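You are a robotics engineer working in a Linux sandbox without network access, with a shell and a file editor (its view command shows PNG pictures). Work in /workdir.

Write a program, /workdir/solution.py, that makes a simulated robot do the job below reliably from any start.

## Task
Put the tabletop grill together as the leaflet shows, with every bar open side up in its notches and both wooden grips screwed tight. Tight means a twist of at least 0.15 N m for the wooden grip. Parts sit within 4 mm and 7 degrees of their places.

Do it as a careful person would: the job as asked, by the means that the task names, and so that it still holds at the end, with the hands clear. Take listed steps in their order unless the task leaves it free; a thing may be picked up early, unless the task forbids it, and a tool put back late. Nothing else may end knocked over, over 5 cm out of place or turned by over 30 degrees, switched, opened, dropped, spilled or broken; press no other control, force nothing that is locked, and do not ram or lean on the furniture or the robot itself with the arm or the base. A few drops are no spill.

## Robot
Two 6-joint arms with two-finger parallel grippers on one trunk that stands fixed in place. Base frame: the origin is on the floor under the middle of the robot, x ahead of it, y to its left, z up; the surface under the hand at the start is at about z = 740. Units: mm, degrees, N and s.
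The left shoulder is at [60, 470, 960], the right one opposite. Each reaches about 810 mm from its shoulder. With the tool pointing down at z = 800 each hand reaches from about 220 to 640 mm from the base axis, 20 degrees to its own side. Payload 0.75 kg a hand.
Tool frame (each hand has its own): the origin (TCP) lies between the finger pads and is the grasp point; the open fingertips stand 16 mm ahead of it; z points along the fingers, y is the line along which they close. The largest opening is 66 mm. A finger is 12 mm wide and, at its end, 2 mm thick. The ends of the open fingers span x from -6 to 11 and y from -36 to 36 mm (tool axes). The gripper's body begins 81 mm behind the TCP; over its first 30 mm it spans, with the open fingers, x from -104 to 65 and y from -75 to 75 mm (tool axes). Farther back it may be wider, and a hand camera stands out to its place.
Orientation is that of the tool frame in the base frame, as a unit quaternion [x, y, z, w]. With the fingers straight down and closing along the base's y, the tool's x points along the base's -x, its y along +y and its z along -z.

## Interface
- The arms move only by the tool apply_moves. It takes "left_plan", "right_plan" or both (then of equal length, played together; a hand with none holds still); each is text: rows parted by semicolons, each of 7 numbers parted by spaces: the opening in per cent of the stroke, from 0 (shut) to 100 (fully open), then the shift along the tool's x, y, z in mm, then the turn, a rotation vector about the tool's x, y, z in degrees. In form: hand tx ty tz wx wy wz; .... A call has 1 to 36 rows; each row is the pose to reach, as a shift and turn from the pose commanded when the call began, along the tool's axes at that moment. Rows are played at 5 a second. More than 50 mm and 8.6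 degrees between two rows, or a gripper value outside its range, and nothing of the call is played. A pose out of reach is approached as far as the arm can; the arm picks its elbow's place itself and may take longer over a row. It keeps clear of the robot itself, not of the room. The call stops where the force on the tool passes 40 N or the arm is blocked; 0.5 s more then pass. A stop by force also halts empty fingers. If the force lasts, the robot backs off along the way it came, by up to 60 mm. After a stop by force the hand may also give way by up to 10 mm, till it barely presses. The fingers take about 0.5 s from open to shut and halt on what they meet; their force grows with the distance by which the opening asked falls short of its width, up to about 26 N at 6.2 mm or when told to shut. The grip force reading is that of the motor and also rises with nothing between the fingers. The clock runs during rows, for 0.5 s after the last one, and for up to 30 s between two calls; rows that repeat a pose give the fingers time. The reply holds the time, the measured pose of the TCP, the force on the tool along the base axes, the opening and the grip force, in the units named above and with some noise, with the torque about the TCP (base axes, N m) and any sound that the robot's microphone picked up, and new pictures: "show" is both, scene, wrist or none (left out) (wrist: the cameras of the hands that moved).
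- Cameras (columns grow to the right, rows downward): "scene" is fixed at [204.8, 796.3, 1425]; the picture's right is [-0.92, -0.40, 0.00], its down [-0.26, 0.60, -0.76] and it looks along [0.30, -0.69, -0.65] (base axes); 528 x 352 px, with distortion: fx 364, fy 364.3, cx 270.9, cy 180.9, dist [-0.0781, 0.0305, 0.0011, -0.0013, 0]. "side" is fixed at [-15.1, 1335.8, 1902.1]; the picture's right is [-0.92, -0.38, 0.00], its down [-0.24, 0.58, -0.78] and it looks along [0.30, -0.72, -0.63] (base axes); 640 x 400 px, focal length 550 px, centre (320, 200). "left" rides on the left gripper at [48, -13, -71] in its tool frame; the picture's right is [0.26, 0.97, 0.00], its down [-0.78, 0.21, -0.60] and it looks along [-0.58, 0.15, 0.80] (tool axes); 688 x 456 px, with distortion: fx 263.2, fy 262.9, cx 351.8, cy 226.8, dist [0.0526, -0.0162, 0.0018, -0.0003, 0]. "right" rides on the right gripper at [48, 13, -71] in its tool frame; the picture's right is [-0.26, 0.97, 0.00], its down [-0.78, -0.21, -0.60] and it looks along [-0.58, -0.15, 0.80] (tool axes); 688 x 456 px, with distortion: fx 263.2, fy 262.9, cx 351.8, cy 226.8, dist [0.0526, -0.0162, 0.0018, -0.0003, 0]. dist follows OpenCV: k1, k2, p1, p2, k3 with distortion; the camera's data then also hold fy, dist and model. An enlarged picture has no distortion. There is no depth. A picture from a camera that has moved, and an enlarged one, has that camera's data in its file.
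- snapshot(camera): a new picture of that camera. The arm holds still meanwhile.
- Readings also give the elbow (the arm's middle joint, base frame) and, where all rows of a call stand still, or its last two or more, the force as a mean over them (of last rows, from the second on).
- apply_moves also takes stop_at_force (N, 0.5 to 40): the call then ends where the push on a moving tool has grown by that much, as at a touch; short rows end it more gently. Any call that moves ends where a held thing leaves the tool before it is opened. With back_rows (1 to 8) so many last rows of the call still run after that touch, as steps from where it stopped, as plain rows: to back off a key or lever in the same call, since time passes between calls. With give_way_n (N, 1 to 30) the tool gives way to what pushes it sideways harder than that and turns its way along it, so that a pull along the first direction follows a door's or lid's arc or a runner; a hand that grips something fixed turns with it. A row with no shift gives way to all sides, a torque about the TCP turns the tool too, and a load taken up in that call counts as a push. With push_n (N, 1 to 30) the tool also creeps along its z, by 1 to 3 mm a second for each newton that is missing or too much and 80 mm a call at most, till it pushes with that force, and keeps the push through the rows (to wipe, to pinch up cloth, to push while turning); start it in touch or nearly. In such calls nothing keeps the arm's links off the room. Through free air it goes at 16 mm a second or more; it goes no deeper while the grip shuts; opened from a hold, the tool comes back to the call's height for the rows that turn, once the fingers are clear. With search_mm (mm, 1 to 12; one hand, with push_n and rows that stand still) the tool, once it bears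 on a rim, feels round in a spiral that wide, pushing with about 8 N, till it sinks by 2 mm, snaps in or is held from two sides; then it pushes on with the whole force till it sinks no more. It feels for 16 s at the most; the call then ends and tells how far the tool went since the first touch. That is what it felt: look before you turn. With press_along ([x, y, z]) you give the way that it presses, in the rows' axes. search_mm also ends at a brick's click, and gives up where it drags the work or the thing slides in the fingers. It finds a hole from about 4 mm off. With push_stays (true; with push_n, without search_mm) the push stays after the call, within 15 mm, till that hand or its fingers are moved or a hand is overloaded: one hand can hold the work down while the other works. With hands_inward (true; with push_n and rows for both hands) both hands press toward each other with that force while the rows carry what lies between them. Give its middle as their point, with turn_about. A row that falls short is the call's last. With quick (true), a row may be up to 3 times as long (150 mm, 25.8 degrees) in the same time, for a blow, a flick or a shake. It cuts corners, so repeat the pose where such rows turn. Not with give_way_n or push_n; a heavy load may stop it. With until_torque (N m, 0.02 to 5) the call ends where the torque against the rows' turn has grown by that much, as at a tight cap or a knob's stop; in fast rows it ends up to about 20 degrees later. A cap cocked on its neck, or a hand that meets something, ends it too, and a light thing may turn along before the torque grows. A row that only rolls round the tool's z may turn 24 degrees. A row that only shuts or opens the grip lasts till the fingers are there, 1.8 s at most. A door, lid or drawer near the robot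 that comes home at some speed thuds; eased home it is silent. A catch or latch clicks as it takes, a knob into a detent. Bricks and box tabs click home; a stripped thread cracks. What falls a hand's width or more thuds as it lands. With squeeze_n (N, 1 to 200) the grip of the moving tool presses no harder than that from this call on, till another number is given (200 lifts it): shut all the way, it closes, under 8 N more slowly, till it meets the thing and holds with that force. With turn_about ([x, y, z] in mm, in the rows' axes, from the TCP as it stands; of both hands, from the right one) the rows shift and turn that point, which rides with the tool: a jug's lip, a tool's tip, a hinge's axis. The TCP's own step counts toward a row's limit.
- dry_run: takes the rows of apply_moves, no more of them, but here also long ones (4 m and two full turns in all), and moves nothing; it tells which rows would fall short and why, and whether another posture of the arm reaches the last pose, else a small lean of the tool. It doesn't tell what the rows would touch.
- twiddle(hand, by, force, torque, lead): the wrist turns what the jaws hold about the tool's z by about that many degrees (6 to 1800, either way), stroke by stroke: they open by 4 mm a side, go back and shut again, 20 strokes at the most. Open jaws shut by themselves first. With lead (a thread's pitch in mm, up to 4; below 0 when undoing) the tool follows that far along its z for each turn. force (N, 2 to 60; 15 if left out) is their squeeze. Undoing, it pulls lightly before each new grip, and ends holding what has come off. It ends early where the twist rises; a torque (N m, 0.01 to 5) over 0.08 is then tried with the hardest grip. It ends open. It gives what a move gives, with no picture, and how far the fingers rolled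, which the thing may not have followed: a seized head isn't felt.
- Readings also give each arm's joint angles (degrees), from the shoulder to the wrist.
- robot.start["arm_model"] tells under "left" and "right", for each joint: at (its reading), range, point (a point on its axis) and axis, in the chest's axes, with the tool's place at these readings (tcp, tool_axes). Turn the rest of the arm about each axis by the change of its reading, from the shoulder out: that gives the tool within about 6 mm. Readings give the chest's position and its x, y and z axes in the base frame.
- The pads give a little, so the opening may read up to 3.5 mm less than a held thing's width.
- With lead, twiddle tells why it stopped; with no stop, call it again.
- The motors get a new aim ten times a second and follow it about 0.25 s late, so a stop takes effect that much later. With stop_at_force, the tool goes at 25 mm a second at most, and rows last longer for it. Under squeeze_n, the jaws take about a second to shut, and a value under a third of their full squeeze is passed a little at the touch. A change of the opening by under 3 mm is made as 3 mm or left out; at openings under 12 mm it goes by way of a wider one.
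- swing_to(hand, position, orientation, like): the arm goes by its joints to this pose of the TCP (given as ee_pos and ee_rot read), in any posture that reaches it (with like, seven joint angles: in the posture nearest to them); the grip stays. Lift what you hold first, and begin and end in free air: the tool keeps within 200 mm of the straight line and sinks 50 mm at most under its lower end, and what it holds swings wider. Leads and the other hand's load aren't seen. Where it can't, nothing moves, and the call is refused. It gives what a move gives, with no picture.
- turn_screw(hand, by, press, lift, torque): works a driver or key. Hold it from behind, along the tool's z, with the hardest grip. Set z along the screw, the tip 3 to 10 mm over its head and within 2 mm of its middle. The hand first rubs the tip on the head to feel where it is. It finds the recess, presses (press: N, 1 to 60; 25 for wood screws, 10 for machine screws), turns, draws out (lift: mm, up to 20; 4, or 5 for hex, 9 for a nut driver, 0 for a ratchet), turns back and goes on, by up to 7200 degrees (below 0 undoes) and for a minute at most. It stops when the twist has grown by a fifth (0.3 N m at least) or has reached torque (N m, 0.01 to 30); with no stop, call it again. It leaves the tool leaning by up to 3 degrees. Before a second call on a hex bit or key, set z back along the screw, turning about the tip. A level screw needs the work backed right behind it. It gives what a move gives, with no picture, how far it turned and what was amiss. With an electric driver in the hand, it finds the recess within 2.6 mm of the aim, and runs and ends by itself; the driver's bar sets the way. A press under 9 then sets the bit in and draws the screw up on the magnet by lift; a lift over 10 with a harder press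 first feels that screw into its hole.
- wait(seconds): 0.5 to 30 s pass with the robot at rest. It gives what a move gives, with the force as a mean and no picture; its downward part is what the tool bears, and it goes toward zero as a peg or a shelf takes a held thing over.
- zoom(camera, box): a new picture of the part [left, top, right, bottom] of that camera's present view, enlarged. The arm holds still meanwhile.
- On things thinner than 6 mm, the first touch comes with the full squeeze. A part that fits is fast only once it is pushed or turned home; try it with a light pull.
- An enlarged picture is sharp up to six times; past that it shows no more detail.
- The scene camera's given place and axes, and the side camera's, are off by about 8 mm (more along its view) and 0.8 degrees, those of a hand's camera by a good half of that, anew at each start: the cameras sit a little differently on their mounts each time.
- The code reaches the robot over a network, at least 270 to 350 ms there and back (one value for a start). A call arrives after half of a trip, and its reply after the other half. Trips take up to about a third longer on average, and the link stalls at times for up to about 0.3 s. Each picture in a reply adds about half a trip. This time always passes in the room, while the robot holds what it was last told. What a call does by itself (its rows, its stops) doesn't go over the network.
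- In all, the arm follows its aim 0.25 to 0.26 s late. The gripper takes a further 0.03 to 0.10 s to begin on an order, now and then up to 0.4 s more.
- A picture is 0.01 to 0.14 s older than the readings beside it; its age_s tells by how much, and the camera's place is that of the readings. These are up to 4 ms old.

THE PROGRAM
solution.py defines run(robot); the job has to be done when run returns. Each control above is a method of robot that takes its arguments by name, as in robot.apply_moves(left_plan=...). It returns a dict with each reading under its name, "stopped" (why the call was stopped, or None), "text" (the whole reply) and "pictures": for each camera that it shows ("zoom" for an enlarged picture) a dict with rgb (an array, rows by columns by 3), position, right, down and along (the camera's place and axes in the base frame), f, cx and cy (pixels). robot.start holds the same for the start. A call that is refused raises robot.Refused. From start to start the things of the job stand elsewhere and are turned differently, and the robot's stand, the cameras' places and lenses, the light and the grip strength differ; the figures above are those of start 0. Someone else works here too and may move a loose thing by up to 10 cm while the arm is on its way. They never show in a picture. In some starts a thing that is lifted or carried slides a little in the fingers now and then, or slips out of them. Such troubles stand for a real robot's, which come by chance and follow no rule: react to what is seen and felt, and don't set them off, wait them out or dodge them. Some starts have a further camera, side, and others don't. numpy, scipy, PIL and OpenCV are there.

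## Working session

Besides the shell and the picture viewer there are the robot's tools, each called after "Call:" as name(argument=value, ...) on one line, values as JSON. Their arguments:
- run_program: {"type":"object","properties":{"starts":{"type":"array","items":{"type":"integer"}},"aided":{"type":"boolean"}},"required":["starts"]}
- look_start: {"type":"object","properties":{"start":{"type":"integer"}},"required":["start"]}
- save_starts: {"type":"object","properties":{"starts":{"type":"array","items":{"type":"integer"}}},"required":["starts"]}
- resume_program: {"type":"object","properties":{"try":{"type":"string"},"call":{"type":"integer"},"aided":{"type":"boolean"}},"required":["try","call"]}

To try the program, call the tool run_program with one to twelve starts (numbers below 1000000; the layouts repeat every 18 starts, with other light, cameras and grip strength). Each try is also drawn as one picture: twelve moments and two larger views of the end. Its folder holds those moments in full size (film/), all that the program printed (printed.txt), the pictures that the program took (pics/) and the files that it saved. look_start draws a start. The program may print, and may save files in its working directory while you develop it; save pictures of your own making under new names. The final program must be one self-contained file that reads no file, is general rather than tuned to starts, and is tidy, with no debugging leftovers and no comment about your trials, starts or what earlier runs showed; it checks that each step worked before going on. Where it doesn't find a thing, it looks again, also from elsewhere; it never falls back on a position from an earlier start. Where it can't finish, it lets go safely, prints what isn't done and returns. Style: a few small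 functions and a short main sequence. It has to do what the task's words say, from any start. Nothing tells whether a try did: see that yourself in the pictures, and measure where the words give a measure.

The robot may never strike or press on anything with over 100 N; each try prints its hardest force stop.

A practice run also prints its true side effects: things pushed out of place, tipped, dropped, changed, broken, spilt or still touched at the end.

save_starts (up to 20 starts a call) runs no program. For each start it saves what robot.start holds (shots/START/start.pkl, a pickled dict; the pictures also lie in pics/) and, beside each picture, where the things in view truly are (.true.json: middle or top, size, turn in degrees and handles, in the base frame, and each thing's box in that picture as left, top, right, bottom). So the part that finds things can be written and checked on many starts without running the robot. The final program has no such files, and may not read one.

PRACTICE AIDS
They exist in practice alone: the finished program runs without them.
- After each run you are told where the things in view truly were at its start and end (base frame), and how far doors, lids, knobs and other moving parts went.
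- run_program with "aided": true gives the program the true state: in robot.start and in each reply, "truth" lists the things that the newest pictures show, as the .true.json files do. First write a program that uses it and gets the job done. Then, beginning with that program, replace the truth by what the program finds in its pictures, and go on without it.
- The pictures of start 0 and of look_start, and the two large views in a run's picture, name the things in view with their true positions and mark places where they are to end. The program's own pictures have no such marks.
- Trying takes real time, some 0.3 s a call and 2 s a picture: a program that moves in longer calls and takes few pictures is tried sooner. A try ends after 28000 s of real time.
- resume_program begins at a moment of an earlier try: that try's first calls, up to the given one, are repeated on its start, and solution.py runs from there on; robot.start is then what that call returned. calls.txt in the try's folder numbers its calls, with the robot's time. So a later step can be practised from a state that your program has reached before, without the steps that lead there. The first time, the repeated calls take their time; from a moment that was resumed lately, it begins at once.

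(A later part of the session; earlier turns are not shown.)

```bash
cd /workdir; for s in 9 1; do echo == $s; sed -n '/inserted/,/END/p' runs/017_start$s/log.txt | grep -v "nudge\| see \| held " | cut -c1-200 | sed 's/  */ /g'; done
```

```text
== 9
[ 57 132] inserted True grip16 [-0.25 0.2 0.04 -0.62 -0.9 6.59]
[ 57 132] MARK in c=[ 416.2 -179.8 788.6] yaw=59.7 tilt=0.3 seat1 [-0.25 0.2 0.04 -0.62 -0.9 6.59]
[ 59 134] squeeze 200 /workdir/runs/017_start9
[ 60 138] turned 179 roll 154.2 tcp [ 0.73 0.46 55.92] w 26.3 T [-0.39, 0.13, 0.04] F [2.8, -0.2, 13.6] g 23.5
[ 61 140] open roll 153.9 tcp [ 1.4 -1.51 51.56] w 35.5 T [0.22, -0.16, -0.05] F [-4.4, -2.0, -1.6] g 0.0
[ 64 145] height c=[ 416.1 -180.1 787.9] yaw=-119.3 tilt=0.6 seat1 [0.13 0.56 1.05 0.62 1.13 5.86]
[ 68 150] centred roll -154.6 tcp [-0.8 0.08 65.47] w 35.5 T [0.11, -0.25, -0.01] F [-1.9, -0.1, -4.9] g 0.1
[ 69 151] shut roll -154.7 tcp [ 0.49 0.96 65.66] w 25.9 T [0.15, -0.2, -0.02] F [-5.5, -6.1, -1.8] g 24.2
[ 70 157] turned 488 roll 154.6 tcp [ 0.5 0.78 64.78] w 25.9 T [-0.02, 0.0, 0.03] F [0.4, -1.6, -1.3] g 24.2
[ 71 158] open roll 154.3 tcp [-0.3 0.92 65.41] w 34.8 T [-0.2, 0.1, 0.05] F [1.7, 1.7, -0.7] g 0.1
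[ 74 163] height c=[ 416.1 -180. 787.4] yaw=-119.3 tilt=0.5 seat1 [0.15 0.51 1.03 0.74 1.08 5.45]
[ 78 168] centred roll -153.6 tcp [-0.45 0.35 58.28] w 34.8 T [-0.19, 0.26, 0.0] F [-3.6, -3.9, 0.7] g 0.0
[ 79 170] shut roll -153.5 tcp [ 0.04 0.94 58.17] w 26.3 T [-0.17, 0.13, 0.03] F [-3.1, -1.8, 0.7] g 24.1
[ 80 177] turned 796 roll 154.4 tcp [ 0.04 0.95 57.78] w 26.3 T [0.01, 0.41, -0.03] F [-0.7, -1.6, 2.0] g 23.6
[ 81 178] open roll 154.3 tcp [-0.16 0.96 57.79] w 35.1 T [-0.18, 0.09, -0.02] F [-2.5, -2.3, 0.1] g 0.1
[ 84 183] height c=[ 416.2 -180. 787.4] yaw=-119.3 tilt=0.5 seat1 [0.13 0.47 0.98 0.91 0.94 5.41]
[ 85 185] centred roll -155.2 tcp [-0.68 0.37 59.6 ] w 35.1 T [0.15, -0.28, 0.03] F [-5.8, -4.3, -0.7] g 0.1
[ 86 186] shut roll -155.4 tcp [ 0.1 1.09 59.62] w 26.3 T [0.06, -0.24, 0.02] F [-5.6, -3.2, -1.4] g 23.8
[ 87 195] turned 1106 roll 154.1 tcp [-0. 0.89 59.12] w 26.3 T [0.1, 0.17, 0.06] F [-5.0, -5.6, -0.2] g 23.9
[ 88 196] open roll 154.2 tcp [-0.1 1.19 59.32] w 35.1 T [0.09, -0.17, 0.01] F [-3.9, -3.7, -1.6] g 0.0
[ 91 201] height c=[ 416.3 -179.9 786.8] yaw=-119.3 tilt=0.5 seat1 [0.11 0.47 0.98 1.14 1.19 4.79]
[ 92 203] centred roll -154.6 tcp [ 0.09 0.56 58.54] w 35.1 T [-0.16, 0.22, -0.09] F [5.4, 4.5, 0.8] g 0.0
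[ 93 204] shut roll -154.7 tcp [ 0.29 0.44 58.43] w 26.3 T [-0.11, 0.18, 0.03] F [4.2, 2.2, -0.1] g 24.2
[ 94 210] turned 1414 roll 154.3 tcp [ 0.69 0.45 57.94] w 26.3 T [0.21, 0.05, 0.07] F [-2.5, -1.9, 1.1] g 23.7
[ 95 211] open roll 154.2 tcp [ 0.59 0.45 58.04] w 35.1 T [-0.02, -0.07, 0.01] F [0.2, 0.8, -0.3] g 0.0
[ 98 216] height c=[ 416.2 -179.9 786. ] yaw=-119.3 tilt=0.5 seat1 [0.1 0.45 1.02 0.86 1.22 3.98]
[ 102 221] centred roll -154.5 tcp [-0.03 -0.97 57.75] w 35.1 T [0.17, -0.31, 0.04] F [-4.5, -3.7, -3.3] g 0.0
[ 103 222] shut roll -154.5 tcp [ 0.35 -0.58 57.95] w 26.3 T [0.18, -0.33, 0.1] F [-6.4, -4.7, 0.0] g 23.8
[ 104 224] STOPPED apply_moves stopped in row 3 (right hand): the torque grew by the amount asked; the commanded pose is now the measured one
[ 104 224] text apply_moves ['stopped in row 3 (right hand): the torque grew by the amount asked; the commanded pose is now the measured one']
[ 104 224] turned 1441 roll -128.4 tcp [-0.25 -0.66 58.06] w 26.3 T [0.26, -0.29, -0.29] F [-3.0, -2.0, 0.0] g 24.0
[ 106 225] height c=[ 416.2 -179.9 785.8] yaw=-119.3 tilt=0.5 seat1 [0.08 0.44 0.98 0.94 1.21 3.84]
[ 113 235] shut roll -2.5 tcp [ 0.96 -0.61 53.54] w 26.3 T [0.07, -0.4, -0.14] F [-2.4, -2.5, -1.1] g 24.4
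[ 114 236] step roll -2.6 tcp [ 0.95 -0.6 53.55] w 26.3 T [-0.41, 0.1, 0.07] F [5.8, 2.6, 0.9] g 23.7
[ 115 237] step roll -2.1 tcp [ 0.95 -0.58 53.56] w 26.3 T [-0.32, 0.17, 0.31] F [3.4, 1.2, -0.3] g 23.6
[ 116 238] step roll -0.4 tcp [ 0.77 -0.39 53.65] w 26.3 T [0.09, 0.15, 0.25] F [5.2, 2.3, -0.2] g 24.9
[ 117 239] step roll 0.9 tcp [ 0.78 -0.5 53.64] w 26.3 T [-0.26, 0.16, 0.36] F [4.6, 2.5, -0.8] g 24.5
[ 118 240] step roll 2.3 tcp [ 0.78 -0.5 53.64] w 26.3 T [-0.31, 0.17, 0.35] F [4.1, 2.9, 0.4] g 24.6
[ 119 241] step roll 3.8 tcp [ 0.77 -0.6 53.64] w 26.3 T [-0.29, 0.16, 0.36] F [4.3, 1.7, 0.4] g 24.2
[ 120 242] step roll 5.6 tcp [ 0.75 -1.3 53.75] w 26.3 T [0.18, -0.31, 0.37] F [-4.2, -4.8, -3.4] g 23.7
[ 121 244] step roll 6.8 tcp [ 0.74 -1.51 53.74] w 26.3 T [-0.2, 0.0, 0.38] F [0.6, -1.9, -1.4] g 24.1
[ 122 245] step roll 8.1 tcp [ 0.64 -1.41 53.84] w 26.3 T [-0.08, -0.01, 0.39] F [-1.6, -2.4, 0.0] g 24.0
[ 123 246] step roll 9.5 tcp [ 0.64 -1.3 53.85] w 26.3 T [-0.15, 0.02, 0.39] F [1.0, -0.9, -0.7] g 24.0
[ 124 247] step roll 11.2 tcp [ 0.54 -1.29 53.95] w 26.3 T [-0.18, 0.04, 0.4] F [-0.6, -0.4, 0.1] g 24.0
[ 125 248] step roll 13.4 tcp [ 0.36 -0.89 53.95] w 26.3 T [-0.16, 0.29, 0.24] F [6.6, 4.0, 0.1] g 24.2
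[ 126 249] step roll 18.1 tcp [ 0.36 -0.89 54.05] w 26.3 T [-0.21, 0.0, 0.28] F [3.9, 1.4, 0.1] g 24.0
[ 127 250] step roll 22.8 tcp [ 0.36 -0.89 54.15] w 26.3 T [-0.14, 0.01, 0.31] F [3.6, 1.7, -0.4] g 24.0
[ 128 252] step roll 27.6 tcp [ 0.36 -0.89 54.25] w 26.3 T [-0.26, 0.12, 0.39] F [5.3, 0.3, 0.5] g 24.5
[ 129 253] step roll 33.0 tcp [ 0.26 -0.89 54.35] w 26.3 T [-0.09, -0.04, 0.33] F [0.5, -0.3, -2.0] g 24.4
[ 130 254] step roll 37.7 tcp [ 0.25 -1.09 54.46] w 26.3 T [-0.27, 0.11, 0.29] F [1.3, 2.1, 0.3] g 24.5
[ 131 256] step roll 43.2 tcp [ 0.26 -0.69 54.55] w 26.3 T [0.15, -0.25, 0.34] F [0.7, -2.0, -0.7] g 23.6
[ 132 257] step roll 47.9 tcp [ 0.26 -0.69 54.75] w 26.3 T [-0.03, -0.08, 0.38] F [-1.5, -3.8, -0.8] g 24.3
[ 133 258] step roll 52.9 tcp [ 0.25 -0.79 54.86] w 25.9 T [-0.2, 0.08, 0.26] F [3.0, 0.0, -1.2] g 23.9
[ 134 259] step roll 57.6 tcp [-0.06 -0.78 55.26] w 26.3 T [-0.23, 0.06, 0.36] F [0.8, -1.0, 0.2] g 23.8
[ 135 261] step roll 63.2 tcp [ 0.26 -0.39 54.85] w 26.3 T [-0.04, 0.02, 0.27] F [1.6, -0.7, -0.5] g 23.8
[ 136 262] step roll 67.8 tcp [ 0.25 -0.69 55.05] w 26.3 T [-0.22, 0.07, 0.32] F [2.5, 1.6, -0.8] g 24.1
[ 137 263] step roll 72.9 tcp [ 0.14 -0.78 55.06] w 26.3 T [-0.15, 0.02, 0.26] F [1.5, 0.1, 0.0] g 24.2
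[ 138 264] step roll 78.0 tcp [ 0.05 -0.79 55.25] w 26.3 T [-0.23, 0.27, 0.24] F [4.2, 1.8, -0.8] g 23.6
[ 139 266] back roll 78.0 tcp [ 0.05 -0.79 55.25] w 26.3 T [0.05, -0.31, 0.06] F [-4.3, -4.2, 0.3] g 23.7
[ 140 267] back roll 77.3 tcp [ 0.03 -0.87 55.27] w 26.3 T [0.13, -0.28, -0.15] F [-3.2, -5.1, 0.5] g 24.2
[ 142 270] move right 5 err [2.69 3.02 8.26] 1.77 dq [-0. -0.78 -0.43 0.21 0.04 -1.41] F [-0.6, 0.4, -6.5] w 35.1
[ 143 272] move right 3 err [2.97 1.31 9.23] 1.94 dq [-0.16 -0.94 -0.34 0.14 -0.03 -1.63] F [-0.6, 0.5, -6.1] w 65.9
[ 145 273] height c=[ 416.2 -179.9 785.8] yaw=-119.3 tilt=0.4 seat1 [0.08 0.43 0.98 0.88 1.46 3.83]
== 1
[ 62 130] inserted True grip16 [-0.18 -0.06 -0.23 1.08 -0.81 5.12]
[ 62 130] MARK in c=[ 392.1 -231.1 787.1] yaw=56.8 tilt=0.2 seat1 [-0.18 -0.06 -0.23 1.08 -0.81 5.12]
[ 64 131] squeeze 15 /workdir/runs/017_start1
[ 65 135] turned 176 roll 154.2 tcp [ 0.81 0.38 55.32] w 26.3 T [-0.06, -0.19, 0.1] F [-5.1, -8.9, 16.3] g 33.0
[ 66 136] open roll 154.0 tcp [ 0.4 -0.38 51.43] w 35.3 T [0.23, -0.21, -0.08] F [1.8, 0.8, -2.3] g 0.1
[ 69 141] height c=[ 391.4 -232.1 785.6] yaw=-119.4 tilt=0.2 seat1 [-0.15 0.12 3.56 0.09 0.49 3.53]
[ 72 145] centred roll -154.7 tcp [ 0.16 0.07 56.9 ] w 35.3 T [-0.18, 0.28, -0.04] F [0.8, 2.0, 3.2] g 0.1
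[ 73 147] shut roll -154.9 tcp [ 0.31 0.87 56.78] w 26.6 T [-0.15, 0.27, 0.03] F [1.7, 2.2, 3.8] g 12.7
[ 74 152] turned 485 roll 154.6 tcp [ 0.14 0.06 56.08] w 26.6 T [-0.09, 0.34, 0.03] F [1.6, 1.7, 1.1] g 12.2
[ 75 153] open roll 154.8 tcp [ 0.14 0.16 56.08] w 34.7 T [0.13, -0.2, -0.03] F [-2.1, -1.9, -0.7] g 0.1
[ 78 158] height c=[ 391.4 -232.1 785.6] yaw=-119.4 tilt=0.2 seat1 [-0.15 0.12 3.61 -0.09 0.76 3.53]
[ 80 161] centred roll -154.7 tcp [-0.03 -0.41 55.9 ] w 34.7 T [-0.15, 0.16, 0.01] F [-0.3, 1.2, 0.3] g 0.1
[ 81 162] shut roll -154.8 tcp [ 0.21 0.39 55.98] w 26.6 T [-0.04, 0.17, -0.02] F [-0.2, -0.8, 0.7] g 12.1
[ 82 167] turned 794 roll 154.0 tcp [ 0.88 0.51 55.37] w 26.6 T [0.07, -0.21, 0.06] F [-2.7, -1.0, 1.3] g 12.7
[ 83 168] open roll 154.0 tcp [ 0.75 1.01 55.55] w 34.7 T [-0.14, 0.26, -0.04] F [1.4, 1.8, 0.1] g 0.1
[ 86 174] height c=[ 391.4 -232.1 785.6] yaw=-119.4 tilt=0.2 seat1 [-0.15 0.12 3.63 -0.13 0.96 3.53]
[ 90 178] centred roll -153.8 tcp [-0.51 -0.2 57.46] w 34.7 T [-0.22, 0.24, 0.07] F [2.5, 1.0, 3.2] g 0.1
[ 91 179] shut roll -153.8 tcp [ 0.25 0.44 57.14] w 26.6 T [-0.07, 0.23, -0.02] F [1.0, -0.6, 2.8] g 13.0
[ 92 186] turned 1102 roll 154.2 tcp [ 0.53 0.44 56.43] w 26.6 T [-0.02, 0.01, 0.13] F [-0.9, -2.6, 0.6] g 16.3
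[ 93 188] open roll 154.0 tcp [-0.24 1.39 56.38] w 35.6 T [-0.22, 0.27, 0.04] F [2.7, 2.3, 1.2] g 0.1
[ 96 193] height c=[ 391.4 -232.1 785.6] yaw=-119.4 tilt=0.2 seat1 [-0.15 0.12 3.62 -0.09 1.02 3.53]
[ 98 195] centred roll -154.6 tcp [ 0.31 0.17 56.64] w 35.6 T [-0.22, 0.2, 0.05] F [-0.6, -0.7, 0.8] g 0.1
[ 99 196] shut roll -154.7 tcp [ 0.27 0.76 56.62] w 26.6 T [-0.28, 0.26, 0.04] F [1.4, 1.2, 1.6] g 11.9
[ 100 201] turned 1411 roll 154.1 tcp [ 0.48 0.37 56.12] w 26.6 T [0.07, 0.03, 0.0] F [-1.6, -1.8, 0.6] g 17.0
[ 101 203] open roll 153.8 tcp [ 0.36 0.35 56.11] w 34.4 T [-0.16, 0.18, 0.04] F [-0.1, 0.8, 0.1] g 0.0
[ 104 208] height c=[ 391.4 -232.1 785.6] yaw=-119.4 tilt=0.2 seat1 [-0.16 0.12 3.6 -0. 0.95 3.52]
[ 105 209] centred roll -154.6 tcp [-0.02 -0.33 55.93] w 34.4 T [0.24, -0.21, -0.01] F [0.4, -0.5, -1.6] g 0.0
[ 106 210] shut roll -154.7 tcp [ 0.47 -0.21 56.03] w 26.6 T [-0.16, -0.01, 0.01] F [-1.2, -1.8, 0.8] g 12.3
[ 107 218] STOPPED apply_moves stopped in row 18 (right hand): the torque grew by the amount asked; the commanded pose is now the measured one
[ 107 218] text apply_moves ['stopped in row 18 (right hand): the torque grew by the amount asked; the commanded pose is now the measured one']
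[ 107 218] turned 1666 roll 100.8 tcp [ 0.25 0.29 56.52] w 26.6 T [0.05, -0.11, -0.09] F [-1.3, -1.3, -0.4] g 12.7
[ 109 219] height c=[ 391.4 -232.1 785.6] yaw=-119.4 tilt=0.2 seat1 [-0.16 0.12 3.61 -0.02 0.92 3.52]
[ 116 228] shut roll -1.0 tcp [ 2.37 -1.66 53.6 ] w 26.6 T [-0.09, 0.04, -0.06] F [0.3, 0.6, -0.5] g 12.7
[ 117 229] step roll -0.6 tcp [ 2.36 -1.56 53.6 ] w 26.6 T [-0.15, 0.29, 0.14] F [2.8, 2.2, -0.1] g 13.1
[ 118 230] step roll 0.4 tcp [ 2.25 -1.58 53.69] w 26.6 T [-0.15, 0.09, 0.21] F [2.1, 2.4, 1.0] g 12.9
[ 119 231] step roll 2.5 tcp [ 1.94 -1.39 53.67] w 26.6 T [-0.09, 0.33, 0.08] F [5.7, 5.0, -0.2] g 12.8
[ 120 232] step roll 3.8 tcp [ 2.16 -1.67 53.69] w 26.6 T [0.13, -0.31, 0.15] F [-3.6, -2.3, -1.2] g 13.3
[ 121 233] step roll 5.6 tcp [ 1.97 -1.47 53.78] w 26.6 T [-0.17, 0.32, 0.11] F [4.9, 3.4, -0.1] g 12.7
[ 122 234] step roll 6.8 tcp [ 2.08 -1.77 53.89] w 26.6 T [0.17, -0.31, 0.19] F [-3.3, -2.0, -0.9] g 13.0
[ 123 235] step roll 8.4 tcp [ 1.96 -1.68 53.88] w 26.6 T [-0.17, 0.29, 0.16] F [4.9, 3.7, 0.1] g 13.0
[ 124 236] step roll 9.8 tcp [ 1.99 -1.87 54. ] w 26.6 T [0.15, -0.33, 0.21] F [-2.5, -0.9, -0.5] g 12.4
[ 125 237] step roll 11.1 tcp [ 1.97 -1.89 54.1 ] w 26.6 T [-0.1, 0.19, 0.16] F [3.0, 3.0, -0.1] g 12.8
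[ 126 238] step roll 12.8 tcp [ 1.98 -2.09 54. ] w 26.6 T [-0.04, 0.15, 0.1] F [2.4, 2.5, -0.5] g 12.4
[ 127 239] step roll 14.5 tcp [ 1.6 -2.2 53.99] w 26.3 T [0.07, 0.04, 0.2] F [-1.4, 0.1, -0.1] g 16.5
[ 128 240] step roll 15.6 tcp [ 1.61 -2.4 54. ] w 26.3 T [0.14, -0.16, 0.22] F [-2.3, -0.6, -0.2] g 16.1
[ 129 241] step roll 20.2 tcp [ 1.38 -2.43 54.19] w 26.6 T [0.07, -0.1, 0.22] F [-5.6, -1.9, 0.1] g 16.5
[ 130 242] step roll 25.8 tcp [ 1.11 -2.43 54.3 ] w 26.6 T [-0.13, 0.32, 0.17] F [-0.9, 0.4, 1.0] g 16.8
[ 131 244] step roll 31.1 tcp [ 0.93 -2.63 54.39] w 26.3 T [0.28, -0.2, 0.05] F [-3.0, 0.5, 0.2] g 15.9
[ 132 245] step roll 35.6 tcp [ 0.53 -3.07 54.4 ] w 26.3 T [0.04, 0.18, 0.21] F [-1.2, 1.6, 0.2] g 16.0
[ 133 246] step roll 40.4 tcp [ 0.46 -3.47 54.31] w 26.6 T [-0.22, 0.27, 0.18] F [-2.5, 2.2, 0.2] g 16.4
[ 134 247] step roll 45.6 tcp [ 0.22 -2.68 54.58] w 26.6 T [-0.11, 0.35, 0.17] F [2.4, 3.7, -0.5] g 16.3
[ 135 248] step roll 50.6 tcp [-0.36 -3.21 54.58] w 26.3 T [0.12, -0.26, 0.12] F [-6.8, -0.2, 0.1] g 15.8
[ 136 250] step roll 55.8 tcp [-0.99 -4.24 54.51] w 26.0 T [0.22, -0.18, 0.17] F [-6.4, -0.5, 0.0] g 15.3
[ 137 251] step roll 60.8 tcp [-2.06 -4.69 54.91] w 25.5 T [-0.22, 0.32, 0.23] F [0.4, 5.0, 0.2] g 13.7
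[ 138 252] step roll 65.9 tcp [-2.81 -5.64 54.62] w 24.9 T [0.08, -0.14, 0.18] F [-6.8, 2.2, -0.2] g 12.4
[ 139 253] step roll 70.7 tcp [-3.68 -6.29 54.82] w 24.4 T [0.06, 0.0, 0.2] F [-6.0, 2.0, 0.1] g 14.8
[ 140 255] step roll 76.2 tcp [-4.88 -6.67 55.21] w 23.2 T [0.05, 0.21, 0.01] F [-3.2, 5.6, 0.1] g 15.5
[ 141 256] step roll 80.4 tcp [-5.96 -6.61 55.49] w 23.0 T [-0.01, 0.32, 0.22] F [-0.1, 8.4, 1.6] g 14.2
[ 142 257] back roll 80.4 tcp [-5.96 -6.61 55.49] w 23.0 T [-0.07, 0.32, 0.01] F [-1.7, 7.5, -0.3] g 14.4
[ 143 258] back roll 79.4 tcp [-5.87 -6.5 55.49] w 23.0 T [-0.11, 0.24, -0.06] F [0.2, 9.2, 0.0] g 14.0
[ 145 261] move right 5 err [3.16 1.25 8.08] 1.22 dq [-0.17 -0.97 -0.28 0.13 0.14 -0.72] F [-2.0, -0.6, -7.3] w 35.0
[ 146 263] move right 3 err [2.01 1.56 7.49] 1.47 dq [-0.05 -1. -0.08 0.15 -0.24 -0.74] F [-0.6, -1.3, -6.7] w 65.8
[ 148 264] height c=[ 391.2 -231.9 785.2] yaw=-119.4 tilt=0.1 seat1 [-0.07 0.14 3.56 0.01 0.31 3.18]
```

```bash
cd /workdir; ls; wc -l src/*.py dev/*.py; cat dev/mk.sh
```

```text
dev
log.txt
pics
runs
shots
solution.py
src
start0
summ.py
   126 src/a_geom.py
   166 src/b_shapes.py
   139 src/c_vision.py
   187 src/d_world.py
    52 src/e_parts.py
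   179 src/f_search.py
   154 src/g_motion.py
   143 src/h_look.py
    90 src/i_plan.py
   153 src/j_skills.py
     8 src/z_main.py
    30 dev/ba0.py
    27 dev/close_run.py
    26 dev/common.py
    14 dev/e1.py
    14 dev/fb0.py
    37 dev/fing.py
    88 dev/hooks.py
    81 dev/lib0.py
    11 dev/mont.py
    41 dev/parts0.py
    19 dev/plot.py
    29 dev/survey_run.py
     9 dev/t.py
    11 dev/t1.py
    14 dev/t10.py
    14 dev/t11.py
    35 dev/t12.py
    35 dev/t13.py
    11 dev/t14.py
    45 dev/t15.py
    36 dev/t16.py
    23 dev/t17.py
    17 dev/t18.py
    25 dev/t19.py
    16 dev/t2.py
    11 dev/t20.py
    16 dev/t21.py
    20 dev/t22.py
    15 dev/t23.py
    17 dev/t24.py
    28 dev/t25.py
    12 dev/t3.py
    28 dev/t4.py
    28 dev/t5.py
    40 dev/t6.py
    40 dev/t6b.py
    12 dev/t7.py
    20 dev/t8.py
   159 dev/vis0.py
    21 dev/x1.py
    44 dev/x2.py
  2616 total
#!/bin/bash
# mk.sh [extra files]: solution.py = sources + extras
cd /workdir; cat src/[a-z]_*.py "$@" > solution.py; python3 -c "
import ast;ast.parse(open('/workdir/solution.py').read())"; python3 -m pyflakes solution.py 2>/dev/null | head; wc -l solution.py
```

```bash
cd /workdir; cat src/a_geom.py src/b_shapes.py
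```

```text
"""Puts the tabletop grill together with two arms, guided by the hand cameras.

Every thing is a union of convex solids. Its edges are matched in the pictures, and one Kalman filter
keeps the places of the things together with the errors of the arms. Units: mm, degrees, N.
"""
import collections
import copy
import functools
import itertools

import cv2
import numpy as np
from numpy.linalg import inv, norm, solve
from scipy.spatial import ConvexHull
from scipy.spatial.transform import Rotation

TABLE = 740.0
DEG = np.pi / 180
RANDOM = np.random.default_rng(0)

Fit = collections.namedtuple("Fit", "pose quality count information pull")


# ---------------------------------------------------------------- frames and arm kinematics

def shift(x=0.0, y=0.0, z=0.0):
    p = np.stack(np.broadcast_arrays(x, y, z), -1)
    T = np.tile(np.eye(4), p.shape[:-1] + (1, 1))
    T[..., :3, 3] = p
    return T


def turn(axis, degrees):
    a = np.radians(degrees)
    i, j = {"x": (1, 2), "y": (2, 0), "z": (0, 1)}[axis]
    T = np.tile(np.eye(4), np.shape(a) + (1, 1))
    T[..., i, i] = T[..., j, j] = np.cos(a)
    T[..., j, i], T[..., i, j] = np.sin(a), -np.sin(a)
    return T


def frame(step):
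    """The frame for a rotation vector followed by a shift (six numbers)."""
    step = np.asarray(step, float)
    T = shift(*step.T[3:])
    T[..., :3, :3] = Rotation.from_rotvec(step[..., :3] * DEG).as_matrix()
    return T


def step_of(T):
    return np.concatenate([Rotation.from_matrix(T[..., :3, :3]).as_rotvec() / DEG, T[..., :3, 3]], -1)


def adjoint(T):
    """Carries a small step from the axes of T into the axes that T is given in."""
    R = T[:3, :3]
    return np.block([[R, np.zeros((3, 3))], [np.cross(T[:3, 3], R.T).T * DEG, R]])


def carry(T, points):
    return points @ np.swapaxes(T[..., :3, :3], -1, -2) + T[..., None, :3, 3]


def unit(v):
    return v / (norm(v, axis=-1, keepdims=True) + 1e-12)


def heading(T):
    return np.degrees(np.arctan2(T[..., 1, 0], T[..., 0, 0]))


def grid(*axes):
    return [a.ravel() for a in np.meshgrid(*axes, indexing="ij")]


UPPER_ARM, FOREARM, HAND = np.array([59.55, 0, 300]), 300.0, 199.74
JOINT_LOW = np.array([-100, -95, 31, -168, 12, -170])
JOINT_HIGH = np.array([100, 68, 165, 168, 122, 170])


def shoulder(side):
    """side is 1 for the right arm and -1 for the left one."""
    return np.array([60, -470 * side, 960.0])


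def links(side, q):
    """The frames after each of the six joints; the last one is the tool."""
    q = np.moveaxis(q, -1, 0)
    steps = [shift(*shoulder(side)) @ turn("z", side * q[0]), turn("y", q[1]), shift(*UPPER_ARM) @ turn("y", q[2]),
             shift(z=FOREARM) @ turn("z", side * q[3]), turn("y", q[4]), shift(z=HAND) @ turn("z", side * q[5])]
    return list(itertools.accumulate(steps, np.matmul))


def forward(side, q):
    return links(side, q)[-1]


def jacobian(side, q):
    """Columns: the step in base axes that one degree of each joint makes."""
    axes = zip(links(side, q), (2, 1, 1, 2, 1, 2))
    return np.column_stack([adjoint(T)[:, k] * (side if k == 2 else 1) for T, k in axes])


def inverse(side, T):
    """Joint angles for tool poses; where these are out of reach the tool falls short, with the elbow past its limit."""
    x, y, z = np.moveaxis(T[..., :3, 3] - HAND * T[..., :3, 2] - shoulder(side), -1, 0)
    upper, crook = norm(UPPER_ARM), np.degrees(np.arctan2(UPPER_ARM[0], UPPER_ARM[2]))
    bend = np.arccos(np.clip((x * x + y * y + z * z - upper ** 2 - FOREARM ** 2) / (2 * upper * FOREARM), -1, 0.96))
    waist = np.degrees(np.arctan2(y, x))
    lean = np.degrees(np.arctan2(np.hypot(x, y), z) - np.arctan2(FOREARM * np.sin(bend), upper + FOREARM * np.cos(bend)))
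    W = turn("y", -lean - bend / DEG) @ turn("z", -waist) @ T
    wrist = np.degrees([side * np.arctan2(W[..., 1, 2], W[..., 0, 2]), np.arccos(np.clip(W[..., 2, 2], -1, 1)),
                        side * np.arctan2(W[..., 2, 1], -W[..., 2, 0])])
    return np.stack([side * waist, lean - crook, bend / DEG + crook, *wrist], -1)


def joint_room(q):
    """Degrees left to the nearest joint limit; negative beyond it."""
    return np.minimum(q - JOINT_LOW, JOINT_HIGH - q).min(-1)


def camera_mount(side):
    quaternion = (0.19172, 0.24915, -0.75234, -0.5789) if side > 0 else (0.24915, 0.19172, -0.5789, -0.75234)
    return frame([*Rotation.from_quat(quaternion).as_rotvec() / DEG, 48.2, 12.6 * side, -70.8])


# ---------------------------------------------------------------- shapes

def block(xs, ys, zs):
    return np.column_stack(grid(xs, ys, zs)).astype(float)


def prism(outline, ends, axis):
    return np.concatenate([np.insert(np.array(outline, float), axis, end, 1) for end in ends])


def circle(x, y, z, radius, count=24):
    a = np.linspace(0, 2 * np.pi, count + 1)
    return np.column_stack([x + radius * np.cos(a), y + radius * np.sin(a), np.full(count + 1, z)])


def lathe(x, y, profile, count=24):
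    return np.concatenate([circle(x, y, z, radius, count)[1:] for radius, z in profile])


def mirrored(solids, axis):
    return solids + [s * np.where(np.arange(3) == axis, -1, 1) for s in solids]


def skin(solids, spacing):
    """Points spread over the edges and faces of convex solids."""
    points = []
    for solid in solids:
        for triangle in solid[ConvexHull(solid).simplices]:
            n = int(norm(triangle - np.roll(triangle, 1, 0), axis=1).max() / spacing * 1.5) + 1
            points.append(np.array([(i, j, n - i - j) for i in range(n + 1) for j in range(n + 1 - i)]) @ triangle / n)
    corners = np.concatenate(solids)
    points = np.concatenate(points)
    return np.concatenate([corners, points[np.unique(np.round(points / spacing), axis=0, return_index=True)[1]]])


def facets(corners):
    """The planes of a convex solid, and its edges as rows of two ends and two normals."""
    hull = ConvexHull(corners)
    normals, edges = hull.equations[:, :3], []
    for i, k in np.ndindex(hull.neighbors.shape):
        j = hull.neighbors[i, k]
        if i < j and normals[i] @ normals[j] < 0.9999:
            edges.append([*corners[np.delete(hull.simplices[i], k)], normals[i], normals[j]])
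    return np.unique(hull.equations.round(5) + 0.0, axis=0), edges


class Shape:
    """A union of convex solids with sample points on its edges and drawn lines, those of rare directions first."""

    def __init__(self, solids, lines=(), spacing=4.0, outlined=None):
        self.solids, self.lines = solids, list(lines)
        planes, edges = zip(*map(facets, solids))
        self.planes, self.firsts = np.concatenate(planes), np.cumsum([0] + [len(p) for p in planes[:-1]])
        self.corners = np.concatenate(solids)
        self.low, self.high = self.corners.min(0), self.corners.max(0)
        self.middle, self.radius = (self.low + self.high) / 2, norm(self.high - self.low) / 2
        drawn = [[a, b, np.zeros(3), np.zeros(3)] for line in lines for a, b in zip(line, line[1:])]
        edges = np.array(sum(edges[:outlined], drawn))
        counts = np.maximum(1, np.round(norm(edges[:, 1] - edges[:, 0], axis=1) / spacing)).astype(int)
        a, b, n1, n2 = np.repeat(edges, counts, 0).transpose(1, 0, 2)
        points = a + (b - a) * np.concatenate([(np.arange(n) + 0.5) / n for n in counts])[:, None]
        along, smooth = unit(b - a), (n1 * n2).sum(1) > 0.8
        buried = np.mean([self.distance(points + 0.3 * (np.cos(t) * n1 + np.sin(t) * np.cross(along, n1))) < 0
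                          for t in (np.arange(16) + 0.5) * np.pi / 8], 0)
        keep = np.flatnonzero((buried < np.where(smooth, 0.55, 0.43)) | ~n1.any(1))
        common = (along[keep] @ (along[keep].T @ along[keep]) * along[keep]).sum(1)
        keep = keep[np.argsort(RANDOM.random(len(keep)) * common ** 0.7)]
        self.points, self.along, self.n1, self.n2, self.smooth = (v[keep] for v in (points, along, n1, n2, smooth))

    def skin(self):
        return skin(self.solids, 5)

    def heights(self, points):
        return points @ self.planes[:, :3].T + self.planes[:, 3]

    def distance(self, points):
        """About how far points lie outside the shape; negative inside."""
        return np.maximum.reduceat(self.heights(points), self.firsts, -1).min(-1)

    def hides(self, points, eye, grow=-0.12):
        height = self.heights(points)
        rise = self.heights(eye) - height
        rise[abs(rise) < 1e-9] = 1e-9
        t = (grow - height) / rise
        enter = np.maximum.reduceat(np.where(rise < 0, t, 0), self.firsts, 1)
        leave = np.minimum.reduceat(np.where(rise > 0, t, 1), self.firsts, 1)
        return (np.maximum(enter, 0) < np.minimum(leave, 1)).any(1)

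    def seen_from(self, eye):
        """Indices of the edge points that show; a rounded surface has an edge only on its outline."""
        ray = eye - self.points
        shown = np.flatnonzero(~self.smooth | ((ray * self.n1).sum(1) * (ray * self.n2).sum(1) < 0))
        return shown[~self.hides(self.points[shown], eye)]


def tray(x, y, floor, top, wall):
    return ([block((-x, x), (-y, y), floor)] + mirrored([block((-x, x), (y - wall, y), (floor[1], top))], 1)
            + mirrored([block((x - wall, x), (wall - y, y - wall), (floor[1], top))], 0))


def firebox_shape():
    """Origin: the middle of the board's underside. The ring is toward -y."""
    end = tray(122, 72, (46, 50), 95, 3)[:3] + mirrored([block((-40, 40), (39, 42), (50, 57))], 1)
    half = [block((119, 122), (-69, 69), (50, 80)), block((86.5, 89.5), (-20, 20), (50, 57)),
            prism([(-47.4, 80), (47.4, 80), (47.4, 92), (44.4, 95), (-44.4, 95), (-47.4, 92)], (119, 122), 0),
            block((90, 109.3), (-102.8, -72), (75.3, 78.3)), block((90, 109.3), (-102.8, -100), (78.3, 85)),
            block((90, 109.3), (-75, -72), (78.3, 85)), block((106.5, 109.3), (-100, -75), (78.3, 85))]
    half += mirrored([prism([(52.6, 80), (69, 80), (69, 95), (55.6, 95), (52.6, 92)], (119, 122), 0),
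                      block((105, 119), (55, 69), (17, 46))], 1)
    box = [s + (0, 17.5, 0) for s in end + mirrored(half, 0)]
    board = [block((-190, 190), (-102.5, 102.5), (0, 17)), lathe(0, -78.5, [(20.8, 17), (20.8, 26)])]
    studs = mirrored([lathe(168, 0, [(3, 17), (3, 29.5)], 12)], 0)
    return Shape(box + board + studs, [circle(0, -78.5, 26, 17.7)])


def bearer_shape():
    teeth = [prism([(x, 28), (x + 30, 28), (x + 21, 37), (x + 9, 37)], (-2, 2), 1) for x in range(-90, 90, 30)]
    ends = mirrored([prism([(90, 28), (130, 28), (130, 37), (99, 37)], (-2, 2), 1)], 0)
    return Shape([block((-117.5, 117.5), (-2, 2), (0, 8.3)), block((-130, 130), (-2, 2), (8.3, 28))] + teeth + ends)


def bar_shape():
    flank, wall = [(0, 0), (8, 8), (6.7, 8.5), (0, 1.8)], [(8, 8), (8, 17.5), (6.7, 17.5), (6.7, 8.5)]
    lugs = mirrored([prism([(38.3, 1), (47, 1), (47, -1), (44, -4.3), (38.3, -4.3)], (-1.2, 1.2), 1)], 0)
    return Shape(mirrored([prism(flank, (-88, 88), 0), prism(wall, (-88, 88), 0)], 1) + lugs, spacing=3)


def board_shape():
    holders = [block((68, 92), (y + 2.9 * s, y + 8.6 * s), (8, 19.5)) for y in (56, 94) for s in (1, -1)]
    pegs = [lathe(125, y, [(2.3, 8), (2.3, 16)], 12) for y in (-35, -85)]
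    return Shape([block((-160, 160), (-112.5, 112.5), (0, 8))] + mirrored(holders, 0) + pegs, outlined=1)


def rack_shape():
    teeth = [prism([(y, 14.5), (y + 30, 14.5), (y + 22.5, 22), (y + 7.5, 22)], (56, 64), 0) for y in range(-90, 90, 30)]
    teeth += mirrored([prism([(90, 14.5), (106, 14.5), (106, 22), (97.5, 22)], (56, 64), 0)], 1)
    rails = mirrored([block((56, 64), (-106, 106), (8, 14.5))] + teeth, 0)
    return Shape([block((-105, 105), (-112.5, 112.5), (0, 8))] + rails, outlined=1)


def gripper_solids(width):
    sections = [(16, -1, 9, 0, 2), (-36, -21, 19, 5, 25), (-50, -27, 32, 7, 30), (-81, -27, 24, 7, 30)]
    finger = np.concatenate([block((x0, x1), (width / 2 + y0, width / 2 + y1), [z]) for z, x0, x1, y0, y1 in sections])
    return mirrored([finger], 1) + [
        block((-27, 24), (-75, 75), (-111, -81)), block((-32, 32), (-35, 35), (-215, -111)),
        prism([(-104, -95), (-62, -113), (-72, -136), (-114, -118)], (-23, 23), 1),
        prism([(40, -76), (60, -62), (72, -80), (52, -94)], (-27, 27), 1)]


def finger_shape():
    """The clear edges of the open fingers, which show how the hand camera sits on its mount."""
    ends = [((7.3, 33.2, 15.8), (0.7, 33, 15.7)), ((-1.5, 33.2, 13.6), (-25.7, 40.1, -47.7)),
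            ((1, 35.5, -4.7), (-15.8, 40.2, -50.1)), ((3, 35.7, -5.7), (9.1, 39.3, -39.1)),
            ((9.2, 35.6, 14.3), (17.2, 54.8, -28.4))]
    return Shape(gripper_solids(66)[3:4], mirrored([np.linspace(a, b, 2) for a, b in ends], 1), 1.5)


FIREBOX, BEARER, BAR, BOARD, RACK = firebox_shape(), bearer_shape(), bar_shape(), board_shape(), rack_shape()
PAN = Shape(tray(85, 37.5, (0, 2), 19.5, 2) + [block((-18.5, 18.5), (-2.8, 2.8), (2, 37.5))], spacing=3)
GUTTER = Shape(tray(105, 11, (0, 1.6), 16.5, 1.6), spacing=3)
CUP = Shape([lathe(0, 0, [(14.5, 0), (16.3, 0.8), (17, 2.5), (17, 34)])], [circle(0, 0, 34, 14.3)], 2)
GRIP = Shape([lathe(0, 0, [(11, 0), (11, 12)]),
              lathe(0, 0, [(11, 12), (13, 13.8), (13.8, 16.5), (13.8, 45), (13.1, 47.5), (11.3, 49.3), (8.8, 50)])], spacing=2)
```

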